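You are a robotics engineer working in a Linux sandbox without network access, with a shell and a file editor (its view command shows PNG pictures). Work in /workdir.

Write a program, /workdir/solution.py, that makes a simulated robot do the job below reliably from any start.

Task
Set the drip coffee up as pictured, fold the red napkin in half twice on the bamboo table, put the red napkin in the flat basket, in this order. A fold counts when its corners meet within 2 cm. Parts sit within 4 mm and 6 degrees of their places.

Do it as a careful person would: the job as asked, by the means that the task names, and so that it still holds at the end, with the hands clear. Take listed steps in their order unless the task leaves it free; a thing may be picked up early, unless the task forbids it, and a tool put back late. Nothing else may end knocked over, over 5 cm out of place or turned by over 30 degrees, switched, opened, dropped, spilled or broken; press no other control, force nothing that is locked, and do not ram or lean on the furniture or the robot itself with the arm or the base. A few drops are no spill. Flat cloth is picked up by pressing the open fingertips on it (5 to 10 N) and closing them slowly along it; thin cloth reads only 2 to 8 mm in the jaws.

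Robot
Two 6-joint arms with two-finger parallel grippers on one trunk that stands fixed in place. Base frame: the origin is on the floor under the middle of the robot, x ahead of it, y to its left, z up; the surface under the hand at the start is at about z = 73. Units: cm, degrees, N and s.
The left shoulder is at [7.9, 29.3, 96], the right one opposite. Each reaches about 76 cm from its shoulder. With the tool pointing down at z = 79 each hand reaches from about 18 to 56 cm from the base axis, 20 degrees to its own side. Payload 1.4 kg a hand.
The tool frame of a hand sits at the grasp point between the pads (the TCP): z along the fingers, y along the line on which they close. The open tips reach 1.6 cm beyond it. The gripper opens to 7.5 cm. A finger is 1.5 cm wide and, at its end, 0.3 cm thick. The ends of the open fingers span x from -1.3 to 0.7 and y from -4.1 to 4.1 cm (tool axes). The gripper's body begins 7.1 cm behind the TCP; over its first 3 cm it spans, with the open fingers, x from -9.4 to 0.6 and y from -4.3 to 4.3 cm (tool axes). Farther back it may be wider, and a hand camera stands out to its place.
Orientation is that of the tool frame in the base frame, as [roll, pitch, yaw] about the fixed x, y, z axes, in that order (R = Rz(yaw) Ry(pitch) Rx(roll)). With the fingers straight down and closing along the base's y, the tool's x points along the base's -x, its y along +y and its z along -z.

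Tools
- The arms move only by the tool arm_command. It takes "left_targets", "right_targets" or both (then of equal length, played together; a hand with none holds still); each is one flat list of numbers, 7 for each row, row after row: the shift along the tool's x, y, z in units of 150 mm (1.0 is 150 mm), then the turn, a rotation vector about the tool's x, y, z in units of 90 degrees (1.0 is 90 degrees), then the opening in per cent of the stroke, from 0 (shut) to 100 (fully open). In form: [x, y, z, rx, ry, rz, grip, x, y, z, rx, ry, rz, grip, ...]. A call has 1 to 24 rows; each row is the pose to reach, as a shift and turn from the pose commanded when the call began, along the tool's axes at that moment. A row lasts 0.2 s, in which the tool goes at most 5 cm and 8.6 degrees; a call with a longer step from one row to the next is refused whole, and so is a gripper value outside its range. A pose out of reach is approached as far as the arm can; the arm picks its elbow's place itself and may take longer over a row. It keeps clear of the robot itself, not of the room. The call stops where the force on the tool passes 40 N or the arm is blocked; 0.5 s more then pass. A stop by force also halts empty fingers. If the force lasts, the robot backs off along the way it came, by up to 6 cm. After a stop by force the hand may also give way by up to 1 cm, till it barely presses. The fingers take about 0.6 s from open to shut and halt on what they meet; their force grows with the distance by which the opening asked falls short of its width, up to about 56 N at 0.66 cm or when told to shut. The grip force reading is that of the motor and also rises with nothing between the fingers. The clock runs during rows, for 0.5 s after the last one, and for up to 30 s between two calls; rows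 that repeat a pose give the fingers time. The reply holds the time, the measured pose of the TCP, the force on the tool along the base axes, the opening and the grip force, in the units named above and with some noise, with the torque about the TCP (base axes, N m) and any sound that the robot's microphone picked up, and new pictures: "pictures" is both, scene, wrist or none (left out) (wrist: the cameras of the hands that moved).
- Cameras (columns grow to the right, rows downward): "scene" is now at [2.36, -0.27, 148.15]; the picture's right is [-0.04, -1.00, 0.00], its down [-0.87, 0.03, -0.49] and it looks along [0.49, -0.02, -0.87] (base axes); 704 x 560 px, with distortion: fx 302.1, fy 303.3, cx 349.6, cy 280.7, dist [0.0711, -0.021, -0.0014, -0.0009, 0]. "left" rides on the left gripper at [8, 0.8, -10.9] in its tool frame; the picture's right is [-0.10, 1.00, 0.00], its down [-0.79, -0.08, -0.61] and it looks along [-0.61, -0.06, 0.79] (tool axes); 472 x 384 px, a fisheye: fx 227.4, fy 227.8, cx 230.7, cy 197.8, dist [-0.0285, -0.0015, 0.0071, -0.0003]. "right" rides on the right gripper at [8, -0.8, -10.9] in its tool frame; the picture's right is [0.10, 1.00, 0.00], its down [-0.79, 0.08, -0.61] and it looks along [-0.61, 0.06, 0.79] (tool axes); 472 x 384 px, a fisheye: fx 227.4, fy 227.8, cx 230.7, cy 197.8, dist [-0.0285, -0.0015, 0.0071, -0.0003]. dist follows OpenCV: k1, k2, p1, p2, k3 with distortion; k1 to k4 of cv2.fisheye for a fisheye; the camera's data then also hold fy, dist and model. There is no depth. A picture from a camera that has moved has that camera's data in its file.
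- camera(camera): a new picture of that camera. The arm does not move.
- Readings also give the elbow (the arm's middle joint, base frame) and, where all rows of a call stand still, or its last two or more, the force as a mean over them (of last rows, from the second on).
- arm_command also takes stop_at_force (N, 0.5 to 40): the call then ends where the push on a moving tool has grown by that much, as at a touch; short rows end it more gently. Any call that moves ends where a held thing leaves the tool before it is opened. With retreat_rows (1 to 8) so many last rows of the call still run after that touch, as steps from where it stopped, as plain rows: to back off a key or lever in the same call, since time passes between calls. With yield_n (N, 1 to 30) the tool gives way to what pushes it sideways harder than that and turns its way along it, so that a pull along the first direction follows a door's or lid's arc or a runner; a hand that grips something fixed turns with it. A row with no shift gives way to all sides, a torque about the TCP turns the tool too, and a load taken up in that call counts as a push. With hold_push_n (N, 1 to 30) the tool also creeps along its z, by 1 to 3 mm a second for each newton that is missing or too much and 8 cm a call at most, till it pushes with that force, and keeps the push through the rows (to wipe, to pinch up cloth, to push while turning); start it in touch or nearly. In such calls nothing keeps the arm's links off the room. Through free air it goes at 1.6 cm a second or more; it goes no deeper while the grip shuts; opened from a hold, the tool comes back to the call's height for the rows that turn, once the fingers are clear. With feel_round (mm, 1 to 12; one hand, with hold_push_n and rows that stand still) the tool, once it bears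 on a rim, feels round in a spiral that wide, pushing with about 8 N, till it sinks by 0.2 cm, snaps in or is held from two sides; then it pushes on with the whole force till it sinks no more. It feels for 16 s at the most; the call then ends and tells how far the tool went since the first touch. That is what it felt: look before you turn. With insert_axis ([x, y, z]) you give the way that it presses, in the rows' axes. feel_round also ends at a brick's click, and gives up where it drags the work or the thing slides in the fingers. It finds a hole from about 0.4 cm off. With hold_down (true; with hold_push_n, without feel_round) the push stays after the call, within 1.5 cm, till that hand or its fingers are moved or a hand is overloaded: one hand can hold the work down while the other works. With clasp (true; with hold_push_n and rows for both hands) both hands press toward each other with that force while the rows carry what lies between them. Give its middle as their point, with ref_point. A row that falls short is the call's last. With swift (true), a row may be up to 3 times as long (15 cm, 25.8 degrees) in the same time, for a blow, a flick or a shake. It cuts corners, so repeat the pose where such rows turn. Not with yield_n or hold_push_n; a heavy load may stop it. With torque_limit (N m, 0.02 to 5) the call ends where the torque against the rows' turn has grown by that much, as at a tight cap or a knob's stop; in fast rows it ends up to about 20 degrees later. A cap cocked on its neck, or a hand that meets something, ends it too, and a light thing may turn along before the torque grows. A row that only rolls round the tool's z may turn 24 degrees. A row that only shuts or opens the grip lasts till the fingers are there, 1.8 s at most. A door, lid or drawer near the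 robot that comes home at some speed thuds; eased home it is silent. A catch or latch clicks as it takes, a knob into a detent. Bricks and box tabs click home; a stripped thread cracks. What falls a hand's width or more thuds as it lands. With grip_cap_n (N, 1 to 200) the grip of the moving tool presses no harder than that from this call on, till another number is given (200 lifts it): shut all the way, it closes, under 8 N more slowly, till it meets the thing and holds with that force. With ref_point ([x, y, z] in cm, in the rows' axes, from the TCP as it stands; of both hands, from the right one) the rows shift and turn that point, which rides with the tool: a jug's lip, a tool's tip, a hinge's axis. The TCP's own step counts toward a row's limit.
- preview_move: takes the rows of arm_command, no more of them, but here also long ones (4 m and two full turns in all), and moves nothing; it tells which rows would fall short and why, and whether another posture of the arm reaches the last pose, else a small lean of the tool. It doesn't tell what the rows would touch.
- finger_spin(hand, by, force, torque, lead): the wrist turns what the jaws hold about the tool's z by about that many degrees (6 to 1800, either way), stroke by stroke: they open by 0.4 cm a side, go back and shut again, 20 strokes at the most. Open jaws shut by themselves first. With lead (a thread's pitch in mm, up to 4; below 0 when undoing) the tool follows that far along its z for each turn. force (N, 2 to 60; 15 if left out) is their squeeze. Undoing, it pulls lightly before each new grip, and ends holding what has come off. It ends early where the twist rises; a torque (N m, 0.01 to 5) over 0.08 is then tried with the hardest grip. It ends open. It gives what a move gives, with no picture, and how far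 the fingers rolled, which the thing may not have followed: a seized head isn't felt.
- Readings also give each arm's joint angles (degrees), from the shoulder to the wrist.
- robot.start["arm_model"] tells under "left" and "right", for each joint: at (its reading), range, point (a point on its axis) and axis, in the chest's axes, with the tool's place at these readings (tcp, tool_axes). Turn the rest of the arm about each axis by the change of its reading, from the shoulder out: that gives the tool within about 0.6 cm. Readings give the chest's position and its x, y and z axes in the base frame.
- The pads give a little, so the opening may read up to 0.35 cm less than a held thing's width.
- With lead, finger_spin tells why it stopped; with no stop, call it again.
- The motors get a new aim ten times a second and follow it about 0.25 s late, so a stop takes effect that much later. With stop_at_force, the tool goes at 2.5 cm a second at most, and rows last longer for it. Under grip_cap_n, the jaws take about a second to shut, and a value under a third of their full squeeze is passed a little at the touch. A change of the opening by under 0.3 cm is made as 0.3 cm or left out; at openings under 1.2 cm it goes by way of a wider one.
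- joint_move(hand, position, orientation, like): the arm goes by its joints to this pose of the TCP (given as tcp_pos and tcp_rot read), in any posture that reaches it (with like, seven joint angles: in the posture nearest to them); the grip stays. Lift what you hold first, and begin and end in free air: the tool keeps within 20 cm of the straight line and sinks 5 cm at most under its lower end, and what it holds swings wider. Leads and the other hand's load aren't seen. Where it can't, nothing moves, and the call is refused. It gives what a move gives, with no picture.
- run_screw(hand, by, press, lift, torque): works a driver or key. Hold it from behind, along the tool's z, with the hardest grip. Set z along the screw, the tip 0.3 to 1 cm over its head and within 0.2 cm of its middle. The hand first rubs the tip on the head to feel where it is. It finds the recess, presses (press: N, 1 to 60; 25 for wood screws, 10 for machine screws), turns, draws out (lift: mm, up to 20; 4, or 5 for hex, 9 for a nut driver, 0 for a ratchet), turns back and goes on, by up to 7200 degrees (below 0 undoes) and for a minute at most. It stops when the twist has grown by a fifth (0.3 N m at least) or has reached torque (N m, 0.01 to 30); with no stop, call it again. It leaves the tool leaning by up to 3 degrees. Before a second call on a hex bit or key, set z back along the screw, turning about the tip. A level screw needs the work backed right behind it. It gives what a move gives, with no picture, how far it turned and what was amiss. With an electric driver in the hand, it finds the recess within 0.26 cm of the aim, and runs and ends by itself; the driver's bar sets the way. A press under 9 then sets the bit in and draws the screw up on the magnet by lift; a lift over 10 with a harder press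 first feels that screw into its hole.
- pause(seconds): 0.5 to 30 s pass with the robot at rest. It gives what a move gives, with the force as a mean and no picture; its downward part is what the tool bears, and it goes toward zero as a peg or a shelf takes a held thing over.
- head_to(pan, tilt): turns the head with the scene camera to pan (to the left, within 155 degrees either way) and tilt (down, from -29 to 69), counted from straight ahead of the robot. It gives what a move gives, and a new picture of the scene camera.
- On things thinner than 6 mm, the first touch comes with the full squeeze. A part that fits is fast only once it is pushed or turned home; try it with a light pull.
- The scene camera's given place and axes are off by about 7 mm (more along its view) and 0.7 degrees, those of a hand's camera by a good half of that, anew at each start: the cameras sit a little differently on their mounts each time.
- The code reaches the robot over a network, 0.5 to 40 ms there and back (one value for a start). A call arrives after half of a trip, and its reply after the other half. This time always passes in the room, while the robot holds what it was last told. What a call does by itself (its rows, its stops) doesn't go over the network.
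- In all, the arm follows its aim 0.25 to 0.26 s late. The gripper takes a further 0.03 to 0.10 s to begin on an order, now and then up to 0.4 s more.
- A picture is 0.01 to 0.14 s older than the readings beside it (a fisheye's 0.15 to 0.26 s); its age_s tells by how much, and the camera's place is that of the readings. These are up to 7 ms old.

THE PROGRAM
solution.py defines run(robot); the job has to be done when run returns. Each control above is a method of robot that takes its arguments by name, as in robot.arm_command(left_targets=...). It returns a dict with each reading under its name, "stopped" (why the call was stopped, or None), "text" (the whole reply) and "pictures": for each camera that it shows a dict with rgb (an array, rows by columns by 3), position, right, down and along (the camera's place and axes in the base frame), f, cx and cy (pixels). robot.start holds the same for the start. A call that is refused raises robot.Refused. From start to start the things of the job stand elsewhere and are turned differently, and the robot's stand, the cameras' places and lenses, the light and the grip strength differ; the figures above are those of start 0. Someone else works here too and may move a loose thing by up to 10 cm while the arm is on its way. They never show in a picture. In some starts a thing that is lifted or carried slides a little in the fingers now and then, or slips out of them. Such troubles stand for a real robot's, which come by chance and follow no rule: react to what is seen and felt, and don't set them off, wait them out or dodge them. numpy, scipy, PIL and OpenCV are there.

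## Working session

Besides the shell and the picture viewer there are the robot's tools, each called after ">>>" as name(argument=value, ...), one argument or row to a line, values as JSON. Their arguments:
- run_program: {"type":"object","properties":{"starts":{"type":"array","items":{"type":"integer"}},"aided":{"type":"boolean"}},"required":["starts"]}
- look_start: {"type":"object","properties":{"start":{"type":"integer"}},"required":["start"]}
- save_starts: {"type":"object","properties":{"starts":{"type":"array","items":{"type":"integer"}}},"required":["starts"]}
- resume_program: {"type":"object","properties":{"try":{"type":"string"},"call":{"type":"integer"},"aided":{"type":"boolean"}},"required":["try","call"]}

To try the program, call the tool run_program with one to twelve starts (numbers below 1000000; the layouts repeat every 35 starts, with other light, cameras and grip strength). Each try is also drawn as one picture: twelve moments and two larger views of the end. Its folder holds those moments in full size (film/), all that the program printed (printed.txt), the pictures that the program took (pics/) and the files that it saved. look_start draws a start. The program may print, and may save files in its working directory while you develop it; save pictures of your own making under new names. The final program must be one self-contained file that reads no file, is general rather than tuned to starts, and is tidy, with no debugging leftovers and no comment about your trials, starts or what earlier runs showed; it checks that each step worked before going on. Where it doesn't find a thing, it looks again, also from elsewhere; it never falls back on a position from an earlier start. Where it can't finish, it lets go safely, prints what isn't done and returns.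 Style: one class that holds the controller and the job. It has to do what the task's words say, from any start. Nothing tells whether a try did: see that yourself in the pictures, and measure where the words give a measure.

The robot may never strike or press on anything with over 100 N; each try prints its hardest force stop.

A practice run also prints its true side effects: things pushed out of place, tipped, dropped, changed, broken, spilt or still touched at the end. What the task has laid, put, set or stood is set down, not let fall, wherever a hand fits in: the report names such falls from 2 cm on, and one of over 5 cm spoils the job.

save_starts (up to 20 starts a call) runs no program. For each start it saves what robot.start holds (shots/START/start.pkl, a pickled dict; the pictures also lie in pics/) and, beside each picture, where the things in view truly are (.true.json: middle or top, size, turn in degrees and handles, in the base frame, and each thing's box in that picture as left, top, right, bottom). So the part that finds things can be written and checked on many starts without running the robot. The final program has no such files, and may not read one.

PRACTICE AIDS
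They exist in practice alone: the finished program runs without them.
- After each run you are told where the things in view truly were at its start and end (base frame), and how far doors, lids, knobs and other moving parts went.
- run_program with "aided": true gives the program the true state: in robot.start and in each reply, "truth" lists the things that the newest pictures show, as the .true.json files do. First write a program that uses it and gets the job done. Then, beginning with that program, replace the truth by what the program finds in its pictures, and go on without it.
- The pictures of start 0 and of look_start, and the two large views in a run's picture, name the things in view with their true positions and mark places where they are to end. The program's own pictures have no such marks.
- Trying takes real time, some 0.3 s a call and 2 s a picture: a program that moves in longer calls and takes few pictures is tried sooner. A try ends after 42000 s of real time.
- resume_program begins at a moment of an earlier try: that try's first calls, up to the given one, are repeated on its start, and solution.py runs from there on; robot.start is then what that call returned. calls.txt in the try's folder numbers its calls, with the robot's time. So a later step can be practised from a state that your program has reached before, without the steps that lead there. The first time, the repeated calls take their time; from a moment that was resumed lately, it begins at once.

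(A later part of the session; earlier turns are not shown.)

```bash
cd /workdir && cat src/60_coffee.py
```

```text
    # ------------------------------------------------------------ the coffee

    def off_seat(self, name, aside=(0, 0, 0)):
        """A part's distance from its place, or from a spot aside of it, level and in height, and its tilt."""
        miss = invert(shift(*aside) @ seat(name, self.poses())) @ self.pose(name)
        return norm(miss[:2, 3]), miss[2, 3], np.degrees(np.arccos(min(miss[2, 2], 1)))

    def sunk(self, name):
        """Whether the press has dipped into the cup, where little of it shows."""
        if name != 'press' or 'phin' not in self.anchor:
            return False
        level, height, _ = self.off_seat(name)
        return level < 1.5 and height < STACKING[name][2] + 0.8

    def between_pads(self, hand, name, x):
        held = invert(self.tool(hand, x)) @ self.pose(name, x)
        return np.array([carry(held, [0, 0, GRIPS[name][1] + 1])[1] / 0.06, held[1, 2] / np.radians(0.7)])

    def holds(self, hand, width):
        return abs(self.reading[hand + '_finger_gap'] - width) < 0.7

    def withdraw(self, hand, rise, **options):
        """Draws a hand back from a thing: upward, and along the fingers where they lean."""
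        start = self.tool(hand)
        back = -start[:3, 2] * [1, 1, 0]
        self.go(hand, shift(*(back * rise * 0.7)) @ shift(z=rise) @ start, speed=1.5, **options)

    def sighted(self, name, hand):
        """Whether a thing is where it should be; if the hand's last picture missed it, it looks from higher up."""
        if name in self.missed:
            self.go(hand, shift(z=6) @ self.tool(hand), speed=2.0, look=True)
        return name not in self.missed

    def grasp(self, name, hand, grip, width, above):
        """Comes down on a thing and closes the fingers on it; grip gives the hand's pose from the thing's."""
        def goal(rise=0.0):
            return shift(z=rise) @ grip(self.pose(name))

        self.park('left' if hand == 'right' else 'right')
        planned = self.pose(name)[:3, 3]
        self.travel(hand, goal(above), gap=opening(width), look=True)
        if not self.sighted(name, hand) or norm(self.pose(name)[:3, 3] - planned) > 1.5:
            raise RuntimeError(f'the {name} has been moved')
        self.go(hand, goal(above), goal(0.3), speed=1.5, look=True)
        for _ in range(5):
            if (abs(goal() - self.tool(hand))[:3, 3] < [0.2, 0.2, 0.3]).all():
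                break
            self.nudge(hand, goal(), look=True)
        if norm((goal() - self.tool(hand))[:3, 3]) > 0.7:
            raise RuntimeError(f'the {name} is not between the fingers')
        self.fingers(hand, width + 0.5, 2, grip_cap_n=GRIP_FORCE)
        self.fingers(hand, 0, 1, grip_cap_n=GRIP_FORCE)
        if not self.holds(hand, width):
            raise RuntimeError(f'the fingers missed the {name}')

    def take(self, name, hand, lean, yaw):
        """Grips a part and lifts it a little."""
        width, height = GRIPS[name]
        self.grasp(name, hand, lambda pose: grip_pose(name, pose[:3, 3], yaw, lean), width, HEIGHTS[name] - height + 3)
        self.origin = self.pose(name)[:3, 3], yaw
        self.forget(name, 1, [0.15, 0.15, 0.03, 1.5, 1.5, 0])
        self.learn(lambda x: self.between_pads(hand, name, x), hand, name)
        self.hand_over(name, hand)
        self.go(hand, shift(z=2) @ self.tool(hand), speed=1.0, look=True)

    def holding_at(self, hand, foot, yaw):
        """The hand's pose that has the held part at foot, as upright as the arm's reach allows."""
        back = invert(self.load(hand)[1])
        back = turn(2, 90 - heading(back[:2, 1])) @ back
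        poses = [shift(*foot) @ turn(2, yaw) @ turn(1, -tilt) @ back for tilt in range(9)]
        return max(poses, key=lambda pose: min(leeway(hand, pose), 2))

    def let_go(self, name, hand, rest):
        """Opens the fingers on a part that should come to rest at the given pose, and looks at it."""
        self.fingers(hand, GRIPS[name][0] + 0.5, 3)
        self.put(name, rest, [0.12, 0.12, 0.1, 1.5, 1.5, 0])
        self.missed.discard(name)
        self.fingers(hand, min(GRIPS[name][0] + 1.3, STROKE), 2, look=True)
        self.withdraw(hand, HEIGHTS[name] - GRIPS[name][1] + 2, look=True)

    def set_down(self, name, hand, yaw):
        """Brings the held part over its place, lowers it in and lets go.

        The hand's camera tells least how far away the part is, so further tries aim a little nearer and farther.
        """
        depth, aside = STACKING[name][2], np.zeros(3)

        def over(rise):
            return self.holding_at(hand, seat(name, self.poses())[:3, 3] + aside + [0, 0, rise], yaw)

        def step(rise, wiggle=0.0):
            for support in supports(name):
                self.loosen(support, 0.02 + wiggle / 5, 0.15)
            self.nudge(hand, over(rise), wiggle, look=True)
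            return self.off_seat(name, aside)[:2]

        self.travel(hand, over(depth + 2), supports(name), speed=2.0, look=True)
        if 'server' in self.missed:
            self.survey()
            self.travel(hand, over(depth + 2), supports(name), speed=2.0, look=True)
        for attempt, farther in enumerate((0, -0.2, 0.2, 0, -0.4, 0.4)):
            aside = farther * turn(2, yaw)[:3, 0]
            level, height, _ = self.off_seat(name, aside)
            for _ in range(7):
                if level < 0.1 and depth + 0.15 < height < depth + 1.0:
                    break
                level, height = step(max(depth + 0.6, height - 0.7))
            stalls = 0
            while height > (0.5 if name == 'press' else 0.15) and stalls < (1 if height < 0.3 else 3):
                before = height
                level, height = step(max(height - 0.9, -0.2), (0.2 + 0.04 * attempt) * stalls)
                stalls += height > before - 0.12
            if height < max(0.35, depth / 4):
                break
            self.go(hand, shift(z=max(depth + 1 - height, 0.8)) @ self.tool(hand), speed=0.7, look=True)
        else:
            raise RuntimeError(f'the {name} does not go into its place')
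        self.let_go(name, hand, seat(name, self.poses()))

    def stand(self, name, hand, foot, yaw):
        """Stands a held part on a free spot."""
        self.travel(hand, self.holding_at(hand, foot + [0, 0, 1.5], yaw), speed=2.0, look=True)
        for _ in range(5):
            if self.pose(name)[2, 3] > foot[2] + 0.15:
                self.nudge(hand, self.holding_at(hand, foot, yaw), look=True)
        self.let_go(name, hand, shift(*self.pose(name)[:2, 3], foot[2]))

    def set_aside(self, name):
        foot, hand, lean, yaw_up, yaw_down = plan_aside(name, self.poses(), self.cloth, self.edge)
        self.take(name, hand, lean, yaw_up)
        self.stand(name, hand, foot, yaw_down)

    def inspect(self, name):
        """Looks at a dropped part from close by and from two sides; tells whether it stands, or learns how it lies."""
        spot = middle_of(name, self.pose(name))
        hand, merits = 'left' if spot[1] > 0 else 'right', 0
        self.park('left' if hand == 'right' else 'right')
        self.put(name, shift(*spot[:2], TABLE), [1, 1, 0.02, 0.1, 0.1, 3])
        for sides, swing in enumerate((-40, 40)):
            aim = spot + [0, 0, 8], heading(outward(hand, spot)) + swing
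            self.travel(hand, ease({hand: aim}, self.poses(), gap=STROKE)[0][hand], gap=STROKE, look=True)
            stands = name not in self.missed and (not sides or stands)
            fits = [fit_on_table(self.pictures[hand], self.eye(hand), name, way, 1) for way in fallen_poses(name, spot)]
            merits += np.array([score + share for score, share, _ in fits])
        if not stands:
            self.put(name, fits[np.argmax(merits)][2], table_doubt(fits[np.argmax(merits)][2], 0.5, 4, 0.2))
            self.missed.discard(name)
        if not stands and not self.see(hand, name):
            raise RuntimeError(f'the {name} is not where it seemed to have fallen')
        return stands

    def turn_up(self, name):
        """Takes a fallen part by its waist and puts it down nearer to upright."""
        hand, start, end = plan_righting(name, self.poses(), self.cloth, self.edge)
        grip = invert(self.pose(name)) @ start
        self.grasp(name, hand, lambda pose: pose @ grip, GRIPS[name][0], 5)
        self.origin = np.append(carry(end, PAD)[:2], TABLE), heading(end[:2, 1]) - 90
        self.forget(name, 1, [0.15, 0.15, 0.15, 3, 3, 0])
        self.learn(lambda x: self.between_pads(hand, name, x), hand, name)
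        self.hand_over(name, hand)
        self.travel(hand, shift(z=2) @ end, speed=2.0, look=True)
        for _ in range(4):
            self.nudge(hand, grounded(name, self.pose(name)) @ invert(self.load(hand)[1]), look=True)
        pose = self.pose(name)
        self.let_go(name, hand, pose if has_fallen(name, pose) else shift(*pose[:2, 3], TABLE))

    def recover(self, name):
        """Stands a dropped part up again if it has fallen over."""
        for _ in range(4):
            if self.inspect(name):
                self.dropped.remove(name)
                return
            self.turn_up(name)
        raise RuntimeError(f'the {name} does not stand')

    def slide_server(self, way, hand, width, grip):
        """Grips a ring of the empty server and slides it over the table."""
        self.grasp('server', hand, lambda pose: pose @ grip, width, 4)
        self.put('server', way[-1], [0.8, 0.8, 0.02, 0.1, 0.1, 5])
        self.go(hand, *(pose @ grip for pose in way[1:]), speed=0.7)
        self.fingers(hand, opening(width))
        self.withdraw(hand, 4, look=True)
        self.survey()

    def make_room(self):
        """Brings the empty server's rings within easy reach; the part nearest to it may have to give way."""
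        for _ in range(3):
            poses = self.poses()
            merit = seating_merit(poses)
            slide = plan_slide(poses, self.cloth, merit + 0.6 if merit > 0 else 2) if merit < 3.3 else None
            if slide:
                self.slide_server(*slide)
            elif merit > 0:
                return
            else:
                self.set_aside(min(STACKING, key=lambda name: norm((poses[name] - poses['server'])[:3, 3])))
        if seating_merit(self.poses()) < 0:
            raise RuntimeError('the server is out of reach')

    def place(self, name):
        def plan():
            return plan_part(name, self.poses(), seat(name, self.poses())[:3, 3])

        if name in self.dropped:
            self.recover(name)
        merit, hand, lean, yaw_up, yaw_down = plan()
        if merit < 0:
            self.set_aside(name)
            merit, hand, lean, yaw_up, yaw_down = plan()
        if merit < 0:
            raise RuntimeError(f'there is no room to handle the {name}')
        self.take(name, hand, lean, yaw_up)
        self.set_down(name, hand, yaw_down)
        if not self.sighted(name, hand) or (np.abs(self.off_seat(name)) > [0.4, 0.4, 5]).any():
            raise RuntimeError(f'the {name} does not sit in its place')
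        self.placed.append(name)
```

```bash
cd /workdir && cat src/35_search.py && cat tmp/x4.py && cat tmp/x2.py && cat tmp/vars.py
```

```text
def table_tint(picture):
    planes = picture['planes'][picture['clear'] > 0]
    wood = planes[(planes[:, 0] > 0.8) & (planes[:, 1] < -0.15) & (planes[:, 1] > -0.5)]
    return np.median(wood, axis=0) * [0, 1, 1] if len(wood) > 500 else np.array([0, -0.33, 0.12])


def likeness(picture, pose, name, offsets, fallen):
    """How well a thing's colours match, from 0 to 1, for each of many offsets in the camera's frame."""
    rings, spread = COLOURS[name], [0.17, 0.13 if name == 'tea' else 0.06, 0.04]
    if fallen:
        rings = [(0.5 * share + 1.1, share * HEIGHTS[name], *FALLEN[name][1:]) for share in (0.1, 0.35, 0.7)]
        spread = [0.3, 0.08, 0.04]
    spots = np.array([[r * np.cos(a), r * np.sin(a), *rest] for r, *rest in rings for a in np.arange(6) * np.pi / 3])
    seen = sample(picture['planes'], project(picture, carry(pose, spots[:, :3]) + offsets[:, None]))
    return np.exp(-(((seen - picture['tint'] - spots[:, 3:]) / spread) ** 2).sum(-1) / 4).mean(1)


def middle_of(name, pose):
    return carry(pose, [0, 0, HEIGHTS[name] / 2])


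def grounded(name, pose):
    """A part's pose, raised or lowered until it touches the table."""
    return shift(z=TABLE - carry(pose, np.vstack(HULLS[name]))[:, 2].min()) @ pose


def resting(name, spot, yaw, tilt):
    """The pose of a part that touches the table at a tilt toward yaw, with its middle over a spot."""
    return grounded(name, shift(*spot[:2]) @ turn(2, yaw) @ turn(1, tilt) @ shift(z=-HEIGHTS[name] / 2))


def fallen_poses(name, spot):
    """The ways in which a part may lie at a spot: on its side, or upside down."""
    ways = [(0, 180), *itertools.product(range(0, 360, 15), FALLEN[name][0])]
    return [resting(name, spot, yaw, tilt) for yaw, tilt in ways]


def table_doubt(pose, slide, angle, sink=0.02, lean=0.1):
    """The standard deviations, in its own axes, of a thing that may slide and turn on the table."""
    up = abs(pose[2, :3])
    return np.concatenate([slide * (1 - up) + sink * up, angle * up + lean * (1 - up)])


def search_table(picture, camera, name, fallen):
    """Likely poses of a thing that stands, or has fallen over, anywhere on the table; the best match first."""
    step = 0.4 if name in BODIES else 0.8
    yaws = {'server': range(0, 180, 9), 'basket': range(0, 90, 9)}.get(name, [0])
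    stances = fallen_poses(name, [0, 0]) if fallen else [shift(z=TABLE) @ turn(2, yaw) for yaw in yaws]
    tile = np.array(list(itertools.product(np.arange(-6, 6, step), np.arange(-6, 6, step), [0])))
    seen, finds = invert(camera), []
    for x, y in itertools.product(range(24, 80, 12), range(-60, 42, 12)):
        colour = likeness(picture, seen @ shift(x, y) @ stances[0], name, tile @ seen[:3, :3].T, fallen)
        grid, colour = tile[colour > 0.2], colour[colour > 0.2]
        for pose in shift(x, y) @ stances if len(grid) else []:
            edges = unhidden_edges(name, {name: pose}, camera[:3, 3])
            edges = edges if name in BODIES else edges[edges[:, 9] == STEP]
            score = colour * match(picture, seen @ pose, edges, grid @ seen[:3, :3].T, 3.5 * step)
            for _ in range(2):
                best = np.argmax(score)
                finds.append((score[best], shift(*grid[best]) @ pose))
                score[norm(grid - grid[best], axis=1) < 3] = -1
    poses = []
    for score, pose in sorted(finds, key=lambda find: -find[0])[:8 * len(stances) + 200]:
        if score > 0.05 and all(norm(pose[:3, 3] - other[:3, 3]) > 2.5 for other in poses):
            poses.append(pose)
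    return poses[:12 if fallen else 4] + [pose @ turn(2, 180) for pose in poses[:4] if name == 'server']


def fit_on_table(picture, camera, name, pose, doubt):
    """Fits a thing that lies about so on the table; returns its score, the share of its edges found, and its pose."""
    def edges_at(pose):
        return unhidden_edges(name, {name: camera @ pose}, camera[:3, 3])

    spread, none = np.diag(table_doubt(pose, doubt, 4, doubt / 8, 0.3)) ** 2, np.zeros((1, 3))
    seen, share, _ = fit_edges(picture, invert(camera) @ pose, spread, edges_at)
    score = match(picture, seen, edges_at(seen), none) * likeness(picture, seen, name, none, has_fallen(name, pose))
    return score[0], share, camera @ seen


def find_on_table(picture, camera, name, fallen):
    """The search's poses, fitted and scored, the best first."""
    finds = [fit_on_table(picture, camera, name, pose, 0.4) for pose in search_table(picture, camera, name, fallen)]
    return sorted(finds, key=lambda find: -find[0] - fallen * find[1])


# The spots of the table at which pictures are read for cloth and for the table's edge.
PITCH = 0.2
GRID = np.dstack(np.meshgrid(np.arange(12, 85, PITCH), np.arange(-68, 58, PITCH), TABLE + 0.2, indexing='ij'))


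def from_above(picture, camera):
    """The picture's planes at the grid's spots, with colours beyond the table's, and where they can be seen."""
    pixels = project(picture, carry(invert(camera), GRID))
    return sample(picture['planes'], pixels) - picture['tint'], sample(picture['clear'], pixels) > 0.9


def cloth_spots(picture, camera):
    """The spots that the largest patch of red and white check covers."""
    planes, clear = from_above(picture, camera)
    light, blue, red = np.moveaxis(planes, 2, 0)
    pink = (blue + 0.7 * red > 0.135) & (light + 1.5 * red > 0.35) & clear
    check = cv2.blur((pink & (red > 0.08)).astype(np.float32), (11, 11)) > 0.2
    mask = pink & (cv2.dilate(check.astype(np.uint8), np.ones((13, 13), np.uint8)) > 0)
    count, labels = cv2.connectedComponents(mask.astype(np.uint8))
    return GRID[labels == 1 + np.argmax(np.bincount(labels[mask] - 1, minlength=1))] if count > 1 else GRID[:0, 0]


def cloth_corners(spots, yaw):
    """The corners of a patch, counter-clockwise from the near left as seen along yaw, and its frame."""
    (x, y), _, angle = cv2.minAreaRect(spots[:, :2].astype(np.float32))
    frame = shift(x, y, TABLE) @ turn(2, yaw + (angle - yaw + 45) % 90 - 45)
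    return spots[np.argmax(carry(invert(frame), spots)[:, :2] @ np.sign(CORNERS[:, :2]).T, axis=0)], frame


def check_steps(picture, camera, frame):
    """The two steps by which the check repeats round a frame, in its axes; None where the pattern isn't clear."""
    xs, ys = np.arange(-2.5, 2.51, 0.15), np.arange(-3.5, 3.51, 0.15)
    pixels = project(picture, carry(invert(camera) @ frame, np.dstack(np.meshgrid(xs, ys, 0, indexing='ij'))))
    window = np.outer(np.hanning(len(xs)), np.hanning(len(ys))) ** 0.7
    weights = window * (sample(picture['clear'], pixels) > 0.9)
    if weights.sum() < 0.9 * window.sum():
        return None
    red = sample(picture['planes'], pixels)[..., 2]
    red -= np.average(red, weights=weights)
    along, across, waves = np.arange(0.38, 0.66, 0.002), np.arange(-0.2, 0.2, 0.004), []
    for in_x, in_y in ((along, across), (across, along)):
        wave_x, wave_y = np.exp(2j * np.pi * np.outer(in_x, xs)), np.exp(2j * np.pi * np.outer(ys, in_y))
        power = abs(wave_x @ (red * weights) @ wave_y) ** 2
        if 2 * power.max() < 0.33 * weights.sum() * (weights * red ** 2).sum():
            return None
        i, j = np.unravel_index(power.argmax(), power.shape)
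        waves.append([in_x[i], in_y[j]])
    return np.linalg.inv(waves).T


def table_edge(picture, camera, y):
    """How far ahead the table begins near y."""
    light = np.median(from_above(picture, camera)[0][:, abs(GRID[0, :, 1] - y) < 22, 0], axis=1)[:150]
    return GRID[3 + np.argmax((light[6:] - light[:-6]) * light[6:] ** 2), 0, 0]

import os
K=int(os.getcwd().split('start')[-1].split('_')[0]);rng=np.random.default_rng(K)
def tr(s,name):
    t=s.truth[NM[name]];P=s.pose(name)
    return 'true %s tilt %s top %s | belief %s tilt %.0f top %.0f'%(t['centre'],t.get('tilt'),(t['yaw']+270)%360-180,middle_of(name,P),np.degrees(np.arccos(np.clip(P[2,2],-1,1))),heading(P[:2,2]))
def topple(s,name):
    poses=s.poses();others={k:v for k,v in poses.items() if k!=name};pose=poses[name]
    starts=[pose@turn(2,r) for r in range(0,360,20)]
    for _ in range(12):
        spots=[pose[:3,3]+[*rng.normal(0,3,2),0] for _ in range(2)];y0=rng.uniform(0,360)
        ends=[resting(name,sp,y0+y,68)@turn(2,r) for sp in spots for y in(0,25) for r in(0,180)]
        ends=[e for e in ends if min(distance(np.array([[*carry(e,[0,0,z])[:2],74.5,3.3] for z in(1,HEIGHTS[name]/2,HEIGHTS[name]+.5)]),k,v) for k,v in others.items() if k in RINGS)>0 and e[0,3]>s.edge+6]
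        if not ends: continue
        m,*plan=plan_turn(name,others,starts,ends)
        if m>0: break
    else: raise RuntimeError('no topple plan')
    hand,a,b=plan;grip=invert(pose)@a
    s.grasp(name,hand,lambda p:p@grip,GRIPS[name][0],5);s.hand_over(name,hand);s.origin=pose[:3,3],0
    s.travel(hand,shift(z=.8)@b,speed=3.)
    s.fingers(hand,7.5,1);s.hand_over(name,None);s.put(name,shift(*s.pose(name)[:2,3],TABLE),[2,2,.02,.1,.1,3]);s.missed.add(name);s.dropped.add(name)
    s.withdraw(hand,7)
def recover(s,name):
    if name in s.missed: s.survey()
    s.P('@ FOUND',name,'obs',s.nobs-1,tr(s,name))
    for _ in range(3):
        if has_fallen(name,s.pose(name)):
            s.right(name);s.P('@ RIGHTED',name,'obs',s.nobs-1,tr(s,name))
_note=Dbg.note
def note(s,r):
    _note(s,r)
    if r['clock']>215: raise KeyboardInterrupt('cap')
Dbg.note=note
def main(s):
    for hand in SIDE: s.see_fingers(hand,s.robot.start['pictures'][hand])
    s.begin()
    for name in (('tumbler','tea'),('phin','pot'),('tumbler','phin'),('phin','tumbler'))[K%4]:
        try: topple(s,name)
        except RuntimeError as e: s.P('>> topple',name,e);s.release();continue
        s.P('@ TOPPLED',name,'t%.0f'%s.reading['clock'])
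        s.attempt(recover,s,name);s.P('@ DONE',name,'t%.0f'%s.reading['clock'],tr(s,name))
        if has_fallen(name,s.pose(name)) or name in s.missed: break
Dbg.run=main

import os
K=os.getcwd().split('start')[-1]
V=dict(coffee=1,cap=800,stow=1,rs=1.05,inset=.5,deep=2.0)
V.update(VARS.get(int(K.split('_')[0]),{}))
def tc(s): return np.array(s.truth['red napkin']['own_corners'])
_obs=Dbg.observe
def obs(s,c,p):
    r=_obs(s,c,p)
    if 'red napkin' in s.truth and 'tea' in s.placed:
        C=tc(s);s.P('    NAP',s.nobs-1,c[0],*(C-[0,0,73]),s.truth['red napkin'].get('lies_open'))
    return r
Dbg.observe=obs
def spot(s,hand,frame,side,within):
    f=Job.spot_corner(s,hand,frame,side,within);s.P('    hem',hand[0],within,'from',frame[:2,3],'by',f);return f
Dbg.spot_corner=spot
def press(s,ways,share,force):
    Job.press(s,ways,share,force)
    for h in ways: s.P('@ pressed',h[0],'obs',s.nobs-1,'miss [0 0] z %.2f'%carry(s.tool(h),TIPS)[2],'roll %.1f'%(s.lever(h,ways[h])/s.gap[h]*2),s.tilts.get(h))
Dbg.press=press
_att=Job.attempt
def att(s,step,*a):
    if step.__name__=='begin': s.P(VARS.get(int(K.split('_')[0])))
    if not V['coffee'] and step.__name__ in('place','make_room'):
        if a: s.placed.append(a[0]);s.put(a[0],seat(a[0],s.poses()),[0]*6)
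        return True
    if step.__name__=='stow' and not V['stow']: raise KeyboardInterrupt('end')
    if step.__name__=='fold' and not V['coffee']:
        for k in range(3):
            try: step();return True
            except RuntimeError as e:
                s.P('>>',e)
                if 'layers' not in str(e): break
        raise KeyboardInterrupt('end')
    if step.__name__=='place' and getattr(s,'skip',0):
        s.placed.append(a[0]);s.missed.discard(a[0]);return True
    r=_att(s,step,*a)
    if not r: s.skip=1
    if not r: s.P('FAILED',step.__name__,*a)
    if a==('tea',): s.P('COFFEE DONE at call',s.n);pickle.dump(s.state(),open('coffee.pkl','wb'))
    if not r and step.__name__ in('place','make_room'):
        with contextlib.suppress(RuntimeError): s.release()
        if a: s.placed.append(a[0]);s.missed.discard(a[0])
        return True
    return r
Dbg.attempt=att
_note=Dbg.note
def note(s,r):
    _note(s,r)
    if r['clock']>(V['cap'] if V['coffee'] else 520): raise KeyboardInterrupt('cap')
Dbg.note=note
if not V['coffee']:
    def see(s,c,name): return None if name in s.placed else _see(s,c,name)
    _see=Dbg.see;Dbg.see=see
def _wrap(n):
    def f(s,*a):
        t=carry(s.tool('left'),TIPS);r=getattr(Job,n)(s,*a);s.P('@',n,'%.2f'%float(r),'obs',s.nobs-1,carry(s.tool('left'),TIPS)-t if n=='gauge' else '');return r
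    setattr(Dbg,n,f)
for n in('gauge','shortfall','strain'): _wrap(n)
def _fn(s):
    r=Job.find_napkin(s);s.P('@ found obs',s.nobs-1,'yaw %.0f edge %.1f'%(s.yaw,s.edge),r,'mid',s.cloth.mean(0)[:2],'in basket',carry(invert(s.pose('basket')),s.cloth.mean(0))[:2],'%.0f'%heading(s.pose('basket')[:2,0]));return r
Dbg.find_napkin=_fn

VARS={1260:dict(inset=5.2,deep=2.8,rs=1.05),1261:dict(inset=3.3,deep=2.6,rs=1.65),1263:dict(inset=-3.8,deep=2.2,rs=1.05),
1264:dict(inset=5.2,deep=2.8,rs=1.65),1266:dict(inset=3.3,deep=2.6,rs=1.05),1268:dict(inset=-3.8,deep=2.2,rs=1.65),
1270:dict(inset=5.2,deep=2.8,rs=1.05),1273:dict(inset=3.3,deep=2.6,rs=1.65),1274:dict(inset=-3.8,deep=2.2,rs=1.05),
1276:dict(inset=5.2,deep=2.8,rs=1.65),1279:dict(inset=3.3,deep=2.6,rs=1.05),1293:dict(inset=-3.8,deep=2.2,rs=1.65)}
```

```bash
cd /workdir && cat src/50_class.py src/80_run.py
```

```text
# ---------------------------------------------------------------- the controller and the job

# The filter's blocks of six numbers, each with its mean and standard deviation at the start. A joint's
# error is an offset, a sag under its load, a lag behind its last motion, and a play that any move renews.
ARM_ERRORS = {'offset': ([0] * 6, [1.5, 1.5, 1.5, 2, 2, 3]),
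              'sag': ([0, 0.03, 0.1, 0.8, 0.8, 0], [0, 0.12, 0.25, 0.7, 0.7, 0.2]),
              'lag': ([0.12, 0.03, 0.03, 0, 0.05, 0.05], [0.06, 0.05, 0.06, 0.06, 0.07, 0.05]),
              'play': ([0] * 6, [0.07, 0.08, 0.1, 0.2, 0.25, 0.15]),
              'mount': ([0] * 6, [0.25, 0.25, 0.45, 0.4, 0.4, 0.4])}
BLOCKS = {'scene': ([0] * 6, [0.7, 0.7, 1.0, 0.7, 0.7, 0.7]), 'glance': ([0] * 6, [0.08] * 6),
          **{(hand, kind): prior for hand in SIDE for kind, prior in ARM_ERRORS.items()},
          **{name: ([0] * 6, [0] * 6) for name in (*RINGS, 'napkin')}}
SLOT = {key: slice(6 * i, 6 * i + 6) for i, key in enumerate(BLOCKS)}
# The share of a thing's edges that a picture has to show for it to count as seen.
SEEN = {'server': 0.47, 'phin': 0.5, 'lid': 0.55, 'tea': 0.5, 'press': 0.5, 'pot': 0.45, 'tumbler': 0.4,
        'basket': 0.45, 'napkin': 0.55}
# The score that a search's find has to reach.
FOUND = {'server': 0.5, 'phin': 0.35, 'lid': 0.45, 'tea': 0.18, 'press': 0.38, 'pot': 0.25, 'tumbler': 0.24,
         'basket': 0.38}


class Job:
    """A step that can't be done raises RuntimeError; the job then lets go, looks again and tries anew."""

    def __init__(self, robot):
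        self.robot, self.reading = robot, robot.start
        self.x = np.concatenate([mean for mean, _ in BLOCKS.values()]).astype(float)
        self.spread = np.diag(np.concatenate([sigma for _, sigma in BLOCKS.values()]) ** 2)
        self.anchor, self.holder, self.fixtures, self.missed = {}, {}, {'table': shift(z=TABLE)}, set(FOUND)
        self.aim = {hand: self.read(hand) for hand in SIDE}
        self.gap = {hand: self.reading[hand + '_finger_gap'] for hand in SIDE}
        self.q = {hand: joints(hand, self.read(hand)) for hand in SIDE}
        self.loads = {hand: joint_loads(hand, self.q[hand]) for hand in SIDE}
        self.sense = {hand: np.zeros(6) for hand in SIDE}
        self.mount = {hand: invert(self.read(hand)) @ camera_pose(robot.start['pictures'][hand]) for hand in SIDE}
        self.pictures, self.placed, self.adrift, self.dropped, self.tilts = {}, [], set(), set(), {}
        self.cloth = self.corners = self.edge = self.origin = None
        self.yaw = 0.0

    # ------------------------------------------------------------ the belief

    def read(self, hand):
        roll, pitch, yaw = self.reading[hand + '_tcp_rot']
        return shift(*self.reading[hand + '_tcp_pos']) @ turn(2, yaw) @ turn(1, pitch) @ turn(0, roll)

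    def joint_errors(self, hand, x, loads):
        offset, sag, lag, play = (x[SLOT[hand, kind]] for kind in ('offset', 'sag', 'lag', 'play'))
        return offset + sag * loads - lag * self.sense[hand] + play

    def tool(self, hand, x=None):
        """Where the hand truly is."""
        x = self.x if x is None else x
        return links(hand, self.q[hand] + self.joint_errors(hand, x, self.loads[hand]))[-1]

    def tools(self):
        return {hand: self.tool(hand) for hand in SIDE}

    def reading_for(self, hand, pose):
        """What the hand reads when it truly is at pose."""
        q = joints(hand, pose)
        q -= self.joint_errors(hand, self.x, joint_loads(hand, q))
        return links(hand, np.clip(q, JOINT_LOW + 1, JOINT_HIGH - 1))[-1]

    def eye(self, camera, x=None):
        x = self.x if x is None else x
        if camera == 'scene':
            return self.pictures['scene']['pose'] @ twist(x[SLOT['scene']] + x[SLOT['glance']])
        return self.tool(camera, x) @ self.mount[camera] @ twist(x[SLOT[camera, 'mount']])

    def pose(self, name, x=None):
        x = self.x if x is None else x
        local = self.anchor[name] @ twist(x[SLOT[name]])
        return self.tool(self.holder[name], x) @ local if self.holder.get(name) else local

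    def poses(self):
        return {**self.fixtures, **{name: self.pose(name) for name in self.anchor}}

    def columns(self, *owners):
        """The filter's entries that belong to these things, hands or cameras."""
        owners += ('glance',) * ('scene' in owners) + tuple(self.holder.get(owner) for owner in owners)
        return [i for key, slot in SLOT.items() if (key if isinstance(key, str) else key[0]) in owners
                for i in range(slot.start, slot.stop)]

    def learn(self, miss, *owners):
        """Updates the filter with the knowledge that miss(x) is a standard normal error."""
        prior = self.x
        for _ in range(3):
            value, slope = derive(miss, self.x, self.columns(*owners))
            gain = np.linalg.solve(slope @ self.spread @ slope.T + np.eye(len(value)), slope @ self.spread).T
            before, self.x = self.x, prior - gain @ (value - slope @ (self.x - prior))
            if abs(self.x - before).max() < 0.3:
                break
        rest = np.eye(len(prior)) - gain @ slope
        self.spread = rest @ self.spread @ rest.T + gain @ gain.T

    def forget(self, key, kept, sigma):
        """Keeps only a share of what is known of a block, and adds new doubt."""
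        slot, kept = SLOT[key], np.broadcast_to(kept, 6)
        self.x[slot] *= kept
        self.spread[slot] *= kept[:, None]
        self.spread[:, slot] *= kept
        self.spread[slot, slot] += np.diag(np.square(sigma))

    def put(self, name, pose, sigma):
        self.anchor[name], self.holder[name] = pose, None
        self.forget(name, 0, sigma)

    def loosen(self, name, slide, angle):
        """Allows for a thing's having moved: over its support, or between the pads."""
        if self.holder[name]:
            lever = invert(self.anchor[name]) @ shift(*PAD)
            slope = derive(lambda v: untwist(lever @ twist(v) @ invert(lever)), np.zeros(6), range(6))[1]
            slope *= [slide, 0.005, slide, angle / 10, angle, angle / 10]
            self.spread[SLOT[name], SLOT[name]] += slope @ slope.T
        elif self.pose(name)[2, 3] > TABLE + 0.6:
            self.forget(name, 1, [slide / 2, slide / 2, slide / 2, angle, angle, 0])
        else:
            self.forget(name, 1, [slide, slide, 0, 0, 0, angle])

    def hand_over(self, name, holder):
        """Lets a thing ride with a hand from now on, or with none."""
        def local(x):
            return (invert(self.tool(holder, x)) if holder else np.eye(4)) @ self.pose(name, x)

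        anchor, change = local(self.x), np.eye(len(self.x))
        change[SLOT[name]] = derive(lambda x: untwist(invert(anchor) @ local(x)), self.x, self.columns(name, holder))[1]
        self.spread = change @ self.spread @ change.T
        self.x[SLOT[name]] = 0
        self.anchor[name], self.holder[name] = anchor, holder

    def note(self, reply):
        self.reading = reply
        for hand in SIDE:
            q = joints(hand, self.read(hand))
            moved, self.q[hand] = q - self.q[hand], q
            if abs(moved).max() > 0.12:
                self.loads[hand] = joint_loads(hand, q)
                self.sense[hand] = np.clip(self.sense[hand] + moved / 0.2, -1, 1)
                kept = np.exp(-abs(moved) / 1.0 - 0.1)
                self.forget((hand, 'play'), kept, np.sqrt(1 - kept ** 2) * ARM_ERRORS['play'][1])
                self.forget((hand, 'offset'), 1, np.full(6, 0.015 * np.sqrt(abs(moved).max())))
                for name in (name for name, holder in self.holder.items() if holder == hand):
                    self.loosen(name, 0.02 + 0.003 * abs(moved).max(), 0.2 + 0.03 * abs(moved).max())

    # ------------------------------------------------------------ looking

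    def develop(self, camera, picture):
        picture = self.pictures[camera] = dict(picture, planes=colour_planes(picture['rgb']))
        if camera == 'scene':
            picture.update(pose=camera_pose(picture), clear=np.ones(picture['planes'].shape[:2], np.float32))
            self.forget('glance', 0, BLOCKS['glance'][1])
        else:
            tool = invert(self.eye(camera)) @ self.tool(camera)
            picture['clear'] = hand_mask(picture, tool, self.reading[camera + '_finger_gap'])
        picture['tint'] = table_tint(picture)
        return picture

    def register(self, picture, relative, edges_at, enough, *owners):
        """Fits edges whose pose in the camera's frame is relative(x), and learns from them if enough are found."""
        guess = relative(self.x)
        slope = derive(lambda x: untwist(invert(guess) @ relative(x)), self.x, self.columns(*owners))[1]
        spread = slope @ self.spread @ slope.T
        pose, share, evidence = fit_edges(picture, guess, spread, edges_at)
        if enough - 0.15 < share < enough + 0.15:
            freer = fit_edges(picture, guess, 5 * spread, edges_at)
            if freer[1] > share + 0.25:
                pose, share, evidence = freer
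        if share >= enough:
            self.learn(lambda x: evidence[0] @ untwist(invert(pose) @ relative(x)) - evidence[1], *owners)
        return share >= enough

    def see_fingers(self, hand, picture):
        """Learns from the fingers' outline how the camera sits on the hand."""
        picture = dict(picture, planes=colour_planes(picture['rgb']), clear=np.ones(picture['rgb'].shape[:2], 'f4'))
        edges = finger_edges(self.reading[hand + '_finger_gap'])
        return self.register(picture, lambda x: invert(self.mount[hand] @ twist(x[SLOT[hand, 'mount']])),
                             lambda _: edges, 0.6, hand)

    def see(self, camera, name):
        """Looks for a thing in a camera's last picture: True if seen, False if it isn't there, None if unsure."""
        picture, eye, poses = self.pictures[camera], self.eye(camera), self.poses()

        def edges_at(pose):
            edges = unhidden_edges(name, {**poses, name: eye @ pose}, eye[:3, 3])
            if len(edges) == 0:
                return edges
            return edges[sample(picture['clear'], project(picture, carry(pose, edges[:, :3]))) > 0.9]

        def relative(x):
            return invert(self.eye(camera, x)) @ self.pose(name, x)

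        guess = relative(self.x)
        shown, whole = len(edges_at(guess)), len(thing_edges(name, poses[name], eye[:3, 3]))
        if shown < max(10, 0.3 * whole):
            return None
        if self.register(picture, relative, edges_at, SEEN[name], camera, name):
            return True
        if name in self.placed or self.sunk(name) or shown < 0.6 * whole and not self.holder[name]:
            return None
        spread = self.spread.copy()
        self.loosen(name, 0.8, 6)
        if self.register(picture, relative, edges_at, SEEN[name] + 0.1, camera, name):
            return True
        self.spread = spread
        return False

    def observe(self, camera, picture):
        """Updates the belief from a picture."""
        self.develop(camera, picture)
        for name in SEEN:
            seen = self.see(camera, name) if name in self.anchor else None
            if seen is not None:
                self.missed = self.missed - {name} if seen else self.missed | {name}

    def finds(self, camera, name, strictness):
        """The poses in which a camera's last picture shows a thing where no other stands, the likeliest first."""
        others = FOUND.keys() - self.missed - set(self.placed)
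        for fallen in (False, True) if name in self.dropped else (False,):
            for score, _, pose in find_on_table(self.pictures[camera], self.eye(camera), name, fallen):
                middle = np.append(middle_of(name, pose) if fallen else carry(pose, [0, 0, 0.6]), 1.0)
                near = not fallen or norm(middle[:3] - self.pose(name)[:3, 3]) < 25
                if score > FOUND[name] * strictness and near and middle[0] > (self.edge or 0) - 3 and all(
                        distance(middle, other, self.pose(other)) > 0 for other in others):
                    yield pose

    def search(self, camera, strictness=1.0):
        """Searches the table in a camera's last picture for the missed things; tells whether all are found."""
        for name in FOUND:
            if name not in self.missed or self.holder.get(name):
                continue
            for pose in self.finds(camera, name, strictness):
                self.put(name, pose, table_doubt(pose, 1, 3))
                if self.see(camera, name) or strictness == 1:
                    self.missed.discard(name)
                    break
            for part in self.placed if name == 'server' else []:
                self.put(part, seat(part, self.poses()), [0.5, 0.5, 0.1, 1.5, 1.5, 0])
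        return not self.missed & {name for name in FOUND if not self.holder.get(name)}

    def survey(self):
        """Parks the hands and finds what is not where it was: with the scene camera, then with a hand's."""
        for pan, tilt, aside in ((-6, 58, 0), (-14, 62, 5), (4, 54, 8)):
            for hand in sorted(SIDE, key=lambda hand: self.read(hand)[0, 3]):
                self.park(hand, aside)
            self.note(self.robot.head_to(pan=pan, tilt=tilt))
            self.observe('scene', self.reading['pictures']['scene'])
            if self.search('scene'):
                return
        for x, y in [] if self.load('right') else itertools.product((28, 42), (-35, -18, 0)):
            self.travel('right', tool_pose([x, y, 96], heading(outward('right', [x, y]))), look=True)
            if self.search('right', 0.7):
                return
        raise RuntimeError('not found: ' + ', '.join(sorted(self.missed)))

    # ------------------------------------------------------------ moving

    def play(self, rows, look=False, **options):
        """Sends rows of (commanded pose, opening in cm) for one or both hands; tells whether all of them ran."""
        count = len(next(iter(rows.values())))
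        for first in range(0, count, 24):
            targets = {}
            for hand, line in rows.items():
                back = invert(self.aim[hand])
                targets[hand + '_targets'] = [
                    float(value) for pose, gap in line[first:first + 24]
                    for value in (*untwist(back @ pose) / np.repeat([15, 90], 3), np.clip(100 * gap / STROKE, 0, 100))]
            last = first + 24 >= count
            self.note(self.robot.arm_command(pictures='wrist' if look and last else 'none', **targets, **options))
            cut = self.reading['stopped'] or 'out of reach' in self.reading['text']
            for hand, line in rows.items():
                self.aim[hand], self.gap[hand] = line[first:first + 24][-1]
                if cut or 'hold_push_n' in options:
                    self.aim[hand] = self.read(hand)
                    self.adrift.add(hand)
            for name, holder in self.holder.items():
                if holder and self.gap[holder] == 0 and not self.holds(holder, GRIPS[name][0]):
                    self.hand_over(name, None)
                    self.put(name, shift(*self.pose(name)[:2, 3], TABLE), [2, 2, 0.02, 0.1, 0.1, 3])
                    self.missed.add(name)
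                    self.dropped |= {name} & FALLEN.keys()
                    raise RuntimeError(f'the {name} slipped out of the fingers')
            if cut:
                return False
        for hand in rows if look else []:
            self.observe(hand, self.reading['pictures'][hand])
        return True

    def settle(self, hand):
        """Makes the commanded pose known again after a call that left it unknown. For free air only."""
        if hand in self.adrift:
            self.aim[hand] = self.read(hand)
            with contextlib.suppress(self.robot.Refused):
                self.note(self.robot.joint_move(hand=hand, position=self.reading[hand + '_tcp_pos'],
                                                orientation=self.reading[hand + '_tcp_rot'],
                                                like=self.reading[hand + '_joint angles']))
                self.adrift.discard(hand)

    def glide(self, ways, gap=None, speed=3.0, look=False, rest=0, **options):
        """Moves hands together through commanded poses, easing into and out of each."""
        rows = {hand: [] for hand in ways}
        for leg in range(len(next(iter(ways.values())))):
            ends = {hand: ([self.aim[hand]] + way)[leg:leg + 2] for hand, way in ways.items()}
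            if all(abs(a - b).max() < 1e-3 for a, b in ends.values()):
                continue
            cruise = max(steps_between(a, b, speed, 2.7 * speed) for a, b in ends.values())
            pace = np.minimum(1, (np.minimum(np.arange(cruise + 2), np.arange(cruise + 2)[::-1]) + 1) / 3)
            pace = pace if cruise > 1 else np.ones(1)
            for hand, (a, b) in ends.items():
                rows[hand] += [blend(a, b, share) for share in np.cumsum(pace) / pace.sum()]
        for hand, line in rows.items():
            line += [ways[hand][-1]] * max(rest, 2 * look, len(line) == 0)
        return self.play({hand: [(pose, self.gap[hand] if gap is None else gap) for pose in line]
                          for hand, line in rows.items()}, look, **options)

    def go(self, hand, *poses, **options):
        """Moves a hand through true poses."""
        return self.glide({hand: [self.reading_for(hand, pose) for pose in poses]}, **options)

    def nudge(self, hand, pose, wiggle=0.0, **options):
        """Corrects a hand by what it lacks of a true pose nearby, so that friction is made up for.

        The command never lies more than a light push under the hand. A wiggle circles round it on the way.
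        """
        wanted = self.reading_for(hand, pose)
        lead = untwist(invert(wanted) @ self.aim[hand] @ invert(self.tool(hand)) @ pose)
        lead *= np.repeat([min(1, 1.0 / (norm(lead[:3]) + 1e-9)), min(1, 1.0 / (norm(lead[3:]) + 1e-9))], 3)
        aim = wanted @ twist(lead)
        aim[2, 3] = max(aim[2, 3], self.read(hand)[2, 3] - 1.1)
        if wiggle:
            phases = np.linspace(0, np.pi, 22)
            way = [shift(*wiggle * np.sin(a) ** 0.5 * turn(2, np.degrees(6 * a))[:2, 0]) @ aim for a in phases[:-1]]
            return self.play({hand: [(pose, self.gap[hand]) for pose in way + [aim] * 3]}, **options)
        return self.glide({hand: [aim]}, **{'speed': 0.7, **options})

    def load(self, hand):
        for name, holder in self.holder.items():
            if holder == hand:
                return name, invert(self.tool(hand)) @ self.pose(name)
        return None

    def travel(self, hand, goal, spared=(), **options):
        """Takes a hand to a true pose, over whatever stands between."""
        gap = max(self.reading[hand + '_finger_gap'], options.get('gap') or 0)
        way, _ = plan_route(hand, self.tools(), goal, gap, self.poses(), spared, self.load(hand))
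        if hand in self.adrift or options.get('gap', STROKE) < gap - 0.1:
            self.go(hand, way.pop(0))
            self.settle(hand)
        if not self.go(hand, *way, **options):
            raise RuntimeError('the arm did not get to where it was sent')

    def park(self, hand, aside=0):
        """Takes a hand out of the scene camera's way; what it holds stays upright."""
        goal = tool_pose([22 - aside / 2, -(41 + aside) * SIDE[hand], 100], -20 * SIDE[hand])
        if self.load(hand):
            lean = np.degrees(np.arccos(-self.tool(hand)[2, 2]))
            goal = tool_pose([28, -(50 + aside) * SIDE[hand], 93], -40 * SIDE[hand], lean)
        if norm((self.tool(hand) - goal)[:3, 3]) > 3.5:
            self.travel(hand, goal)

    def fingers(self, hand, gap, rows=3, **options):
        line = [(self.aim[hand], value) for value in np.linspace(self.reading[hand + '_finger_gap'], gap, rows + 1)[1:]]
        return self.play({hand: line + line[-1:] * 2}, **options)

    # ------------------------------------------------------------ the whole job

    def release(self):
        """Sets down what the hands hold, and lets go."""
        pinching = [hand for hand in SIDE if self.holds_cloth(hand)]
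        if pinching:
            for hand in pinching:
                self.settle(hand)
            drop = min(clearance([self.tool(hand)], 0, self.poses()) for hand in pinching) - 2
            self.glide({hand: [shift(z=-max(drop, 0)) @ self.aim[hand]] for hand in pinching}, speed=1.5)
        for hand in SIDE:
            if self.load(hand):
                name = self.load(hand)[0]
                self.go(hand, shift(z=STACKING[name][2] + 1.5) @ self.tool(hand), speed=1.0)
                self.stand(name, hand, *self.origin)
            elif self.gap[hand] == 0:
                self.fingers(hand, min(self.reading[hand + '_finger_gap'] + 2, STROKE))
                self.withdraw(hand, 3)

    def attempt(self, step, *arguments):
        """Does a step of the job; after a trouble it lets go, looks and tries again. Tells whether it is done."""
        for tries in range(4):
            try:
                if tries:
                    self.release()
                    for hand in SIDE:
                        self.forget((hand, 'offset'), 1, np.full(6, 0.5))
                    self.survey()
                step(*arguments)
                return True
            except (RuntimeError, self.robot.Refused) as trouble:
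                print(trouble)
        return False

    def begin(self):
        self.find_napkin()
        self.fixtures['card'] = shift(*self.pose('server')[:3, 3]) @ CARD

    def finish(self):
        self.release()
        for hand in sorted(SIDE, key=lambda hand: self.read(hand)[0, 3]):
            self.park(hand)

    def run(self):
        for hand in SIDE:
            self.see_fingers(hand, self.robot.start['pictures'][hand])
        steps = [('finding the things', self.begin), ('making room', self.make_room),
                 *((f'setting up the {name}', self.place, name) for name in STACKING),
                 ('folding the napkin', self.fold), ('putting the napkin in the basket', self.stow)]
        while steps and self.attempt(*steps[0][1:]):
            del steps[0]
        for _ in range(2):
            with contextlib.suppress(RuntimeError, self.robot.Refused):
                self.finish()
        print('Not done: ' + ', '.join(words for words, *_ in steps) if steps else 'Done.')


def run(robot):
    Job(robot).run()
```

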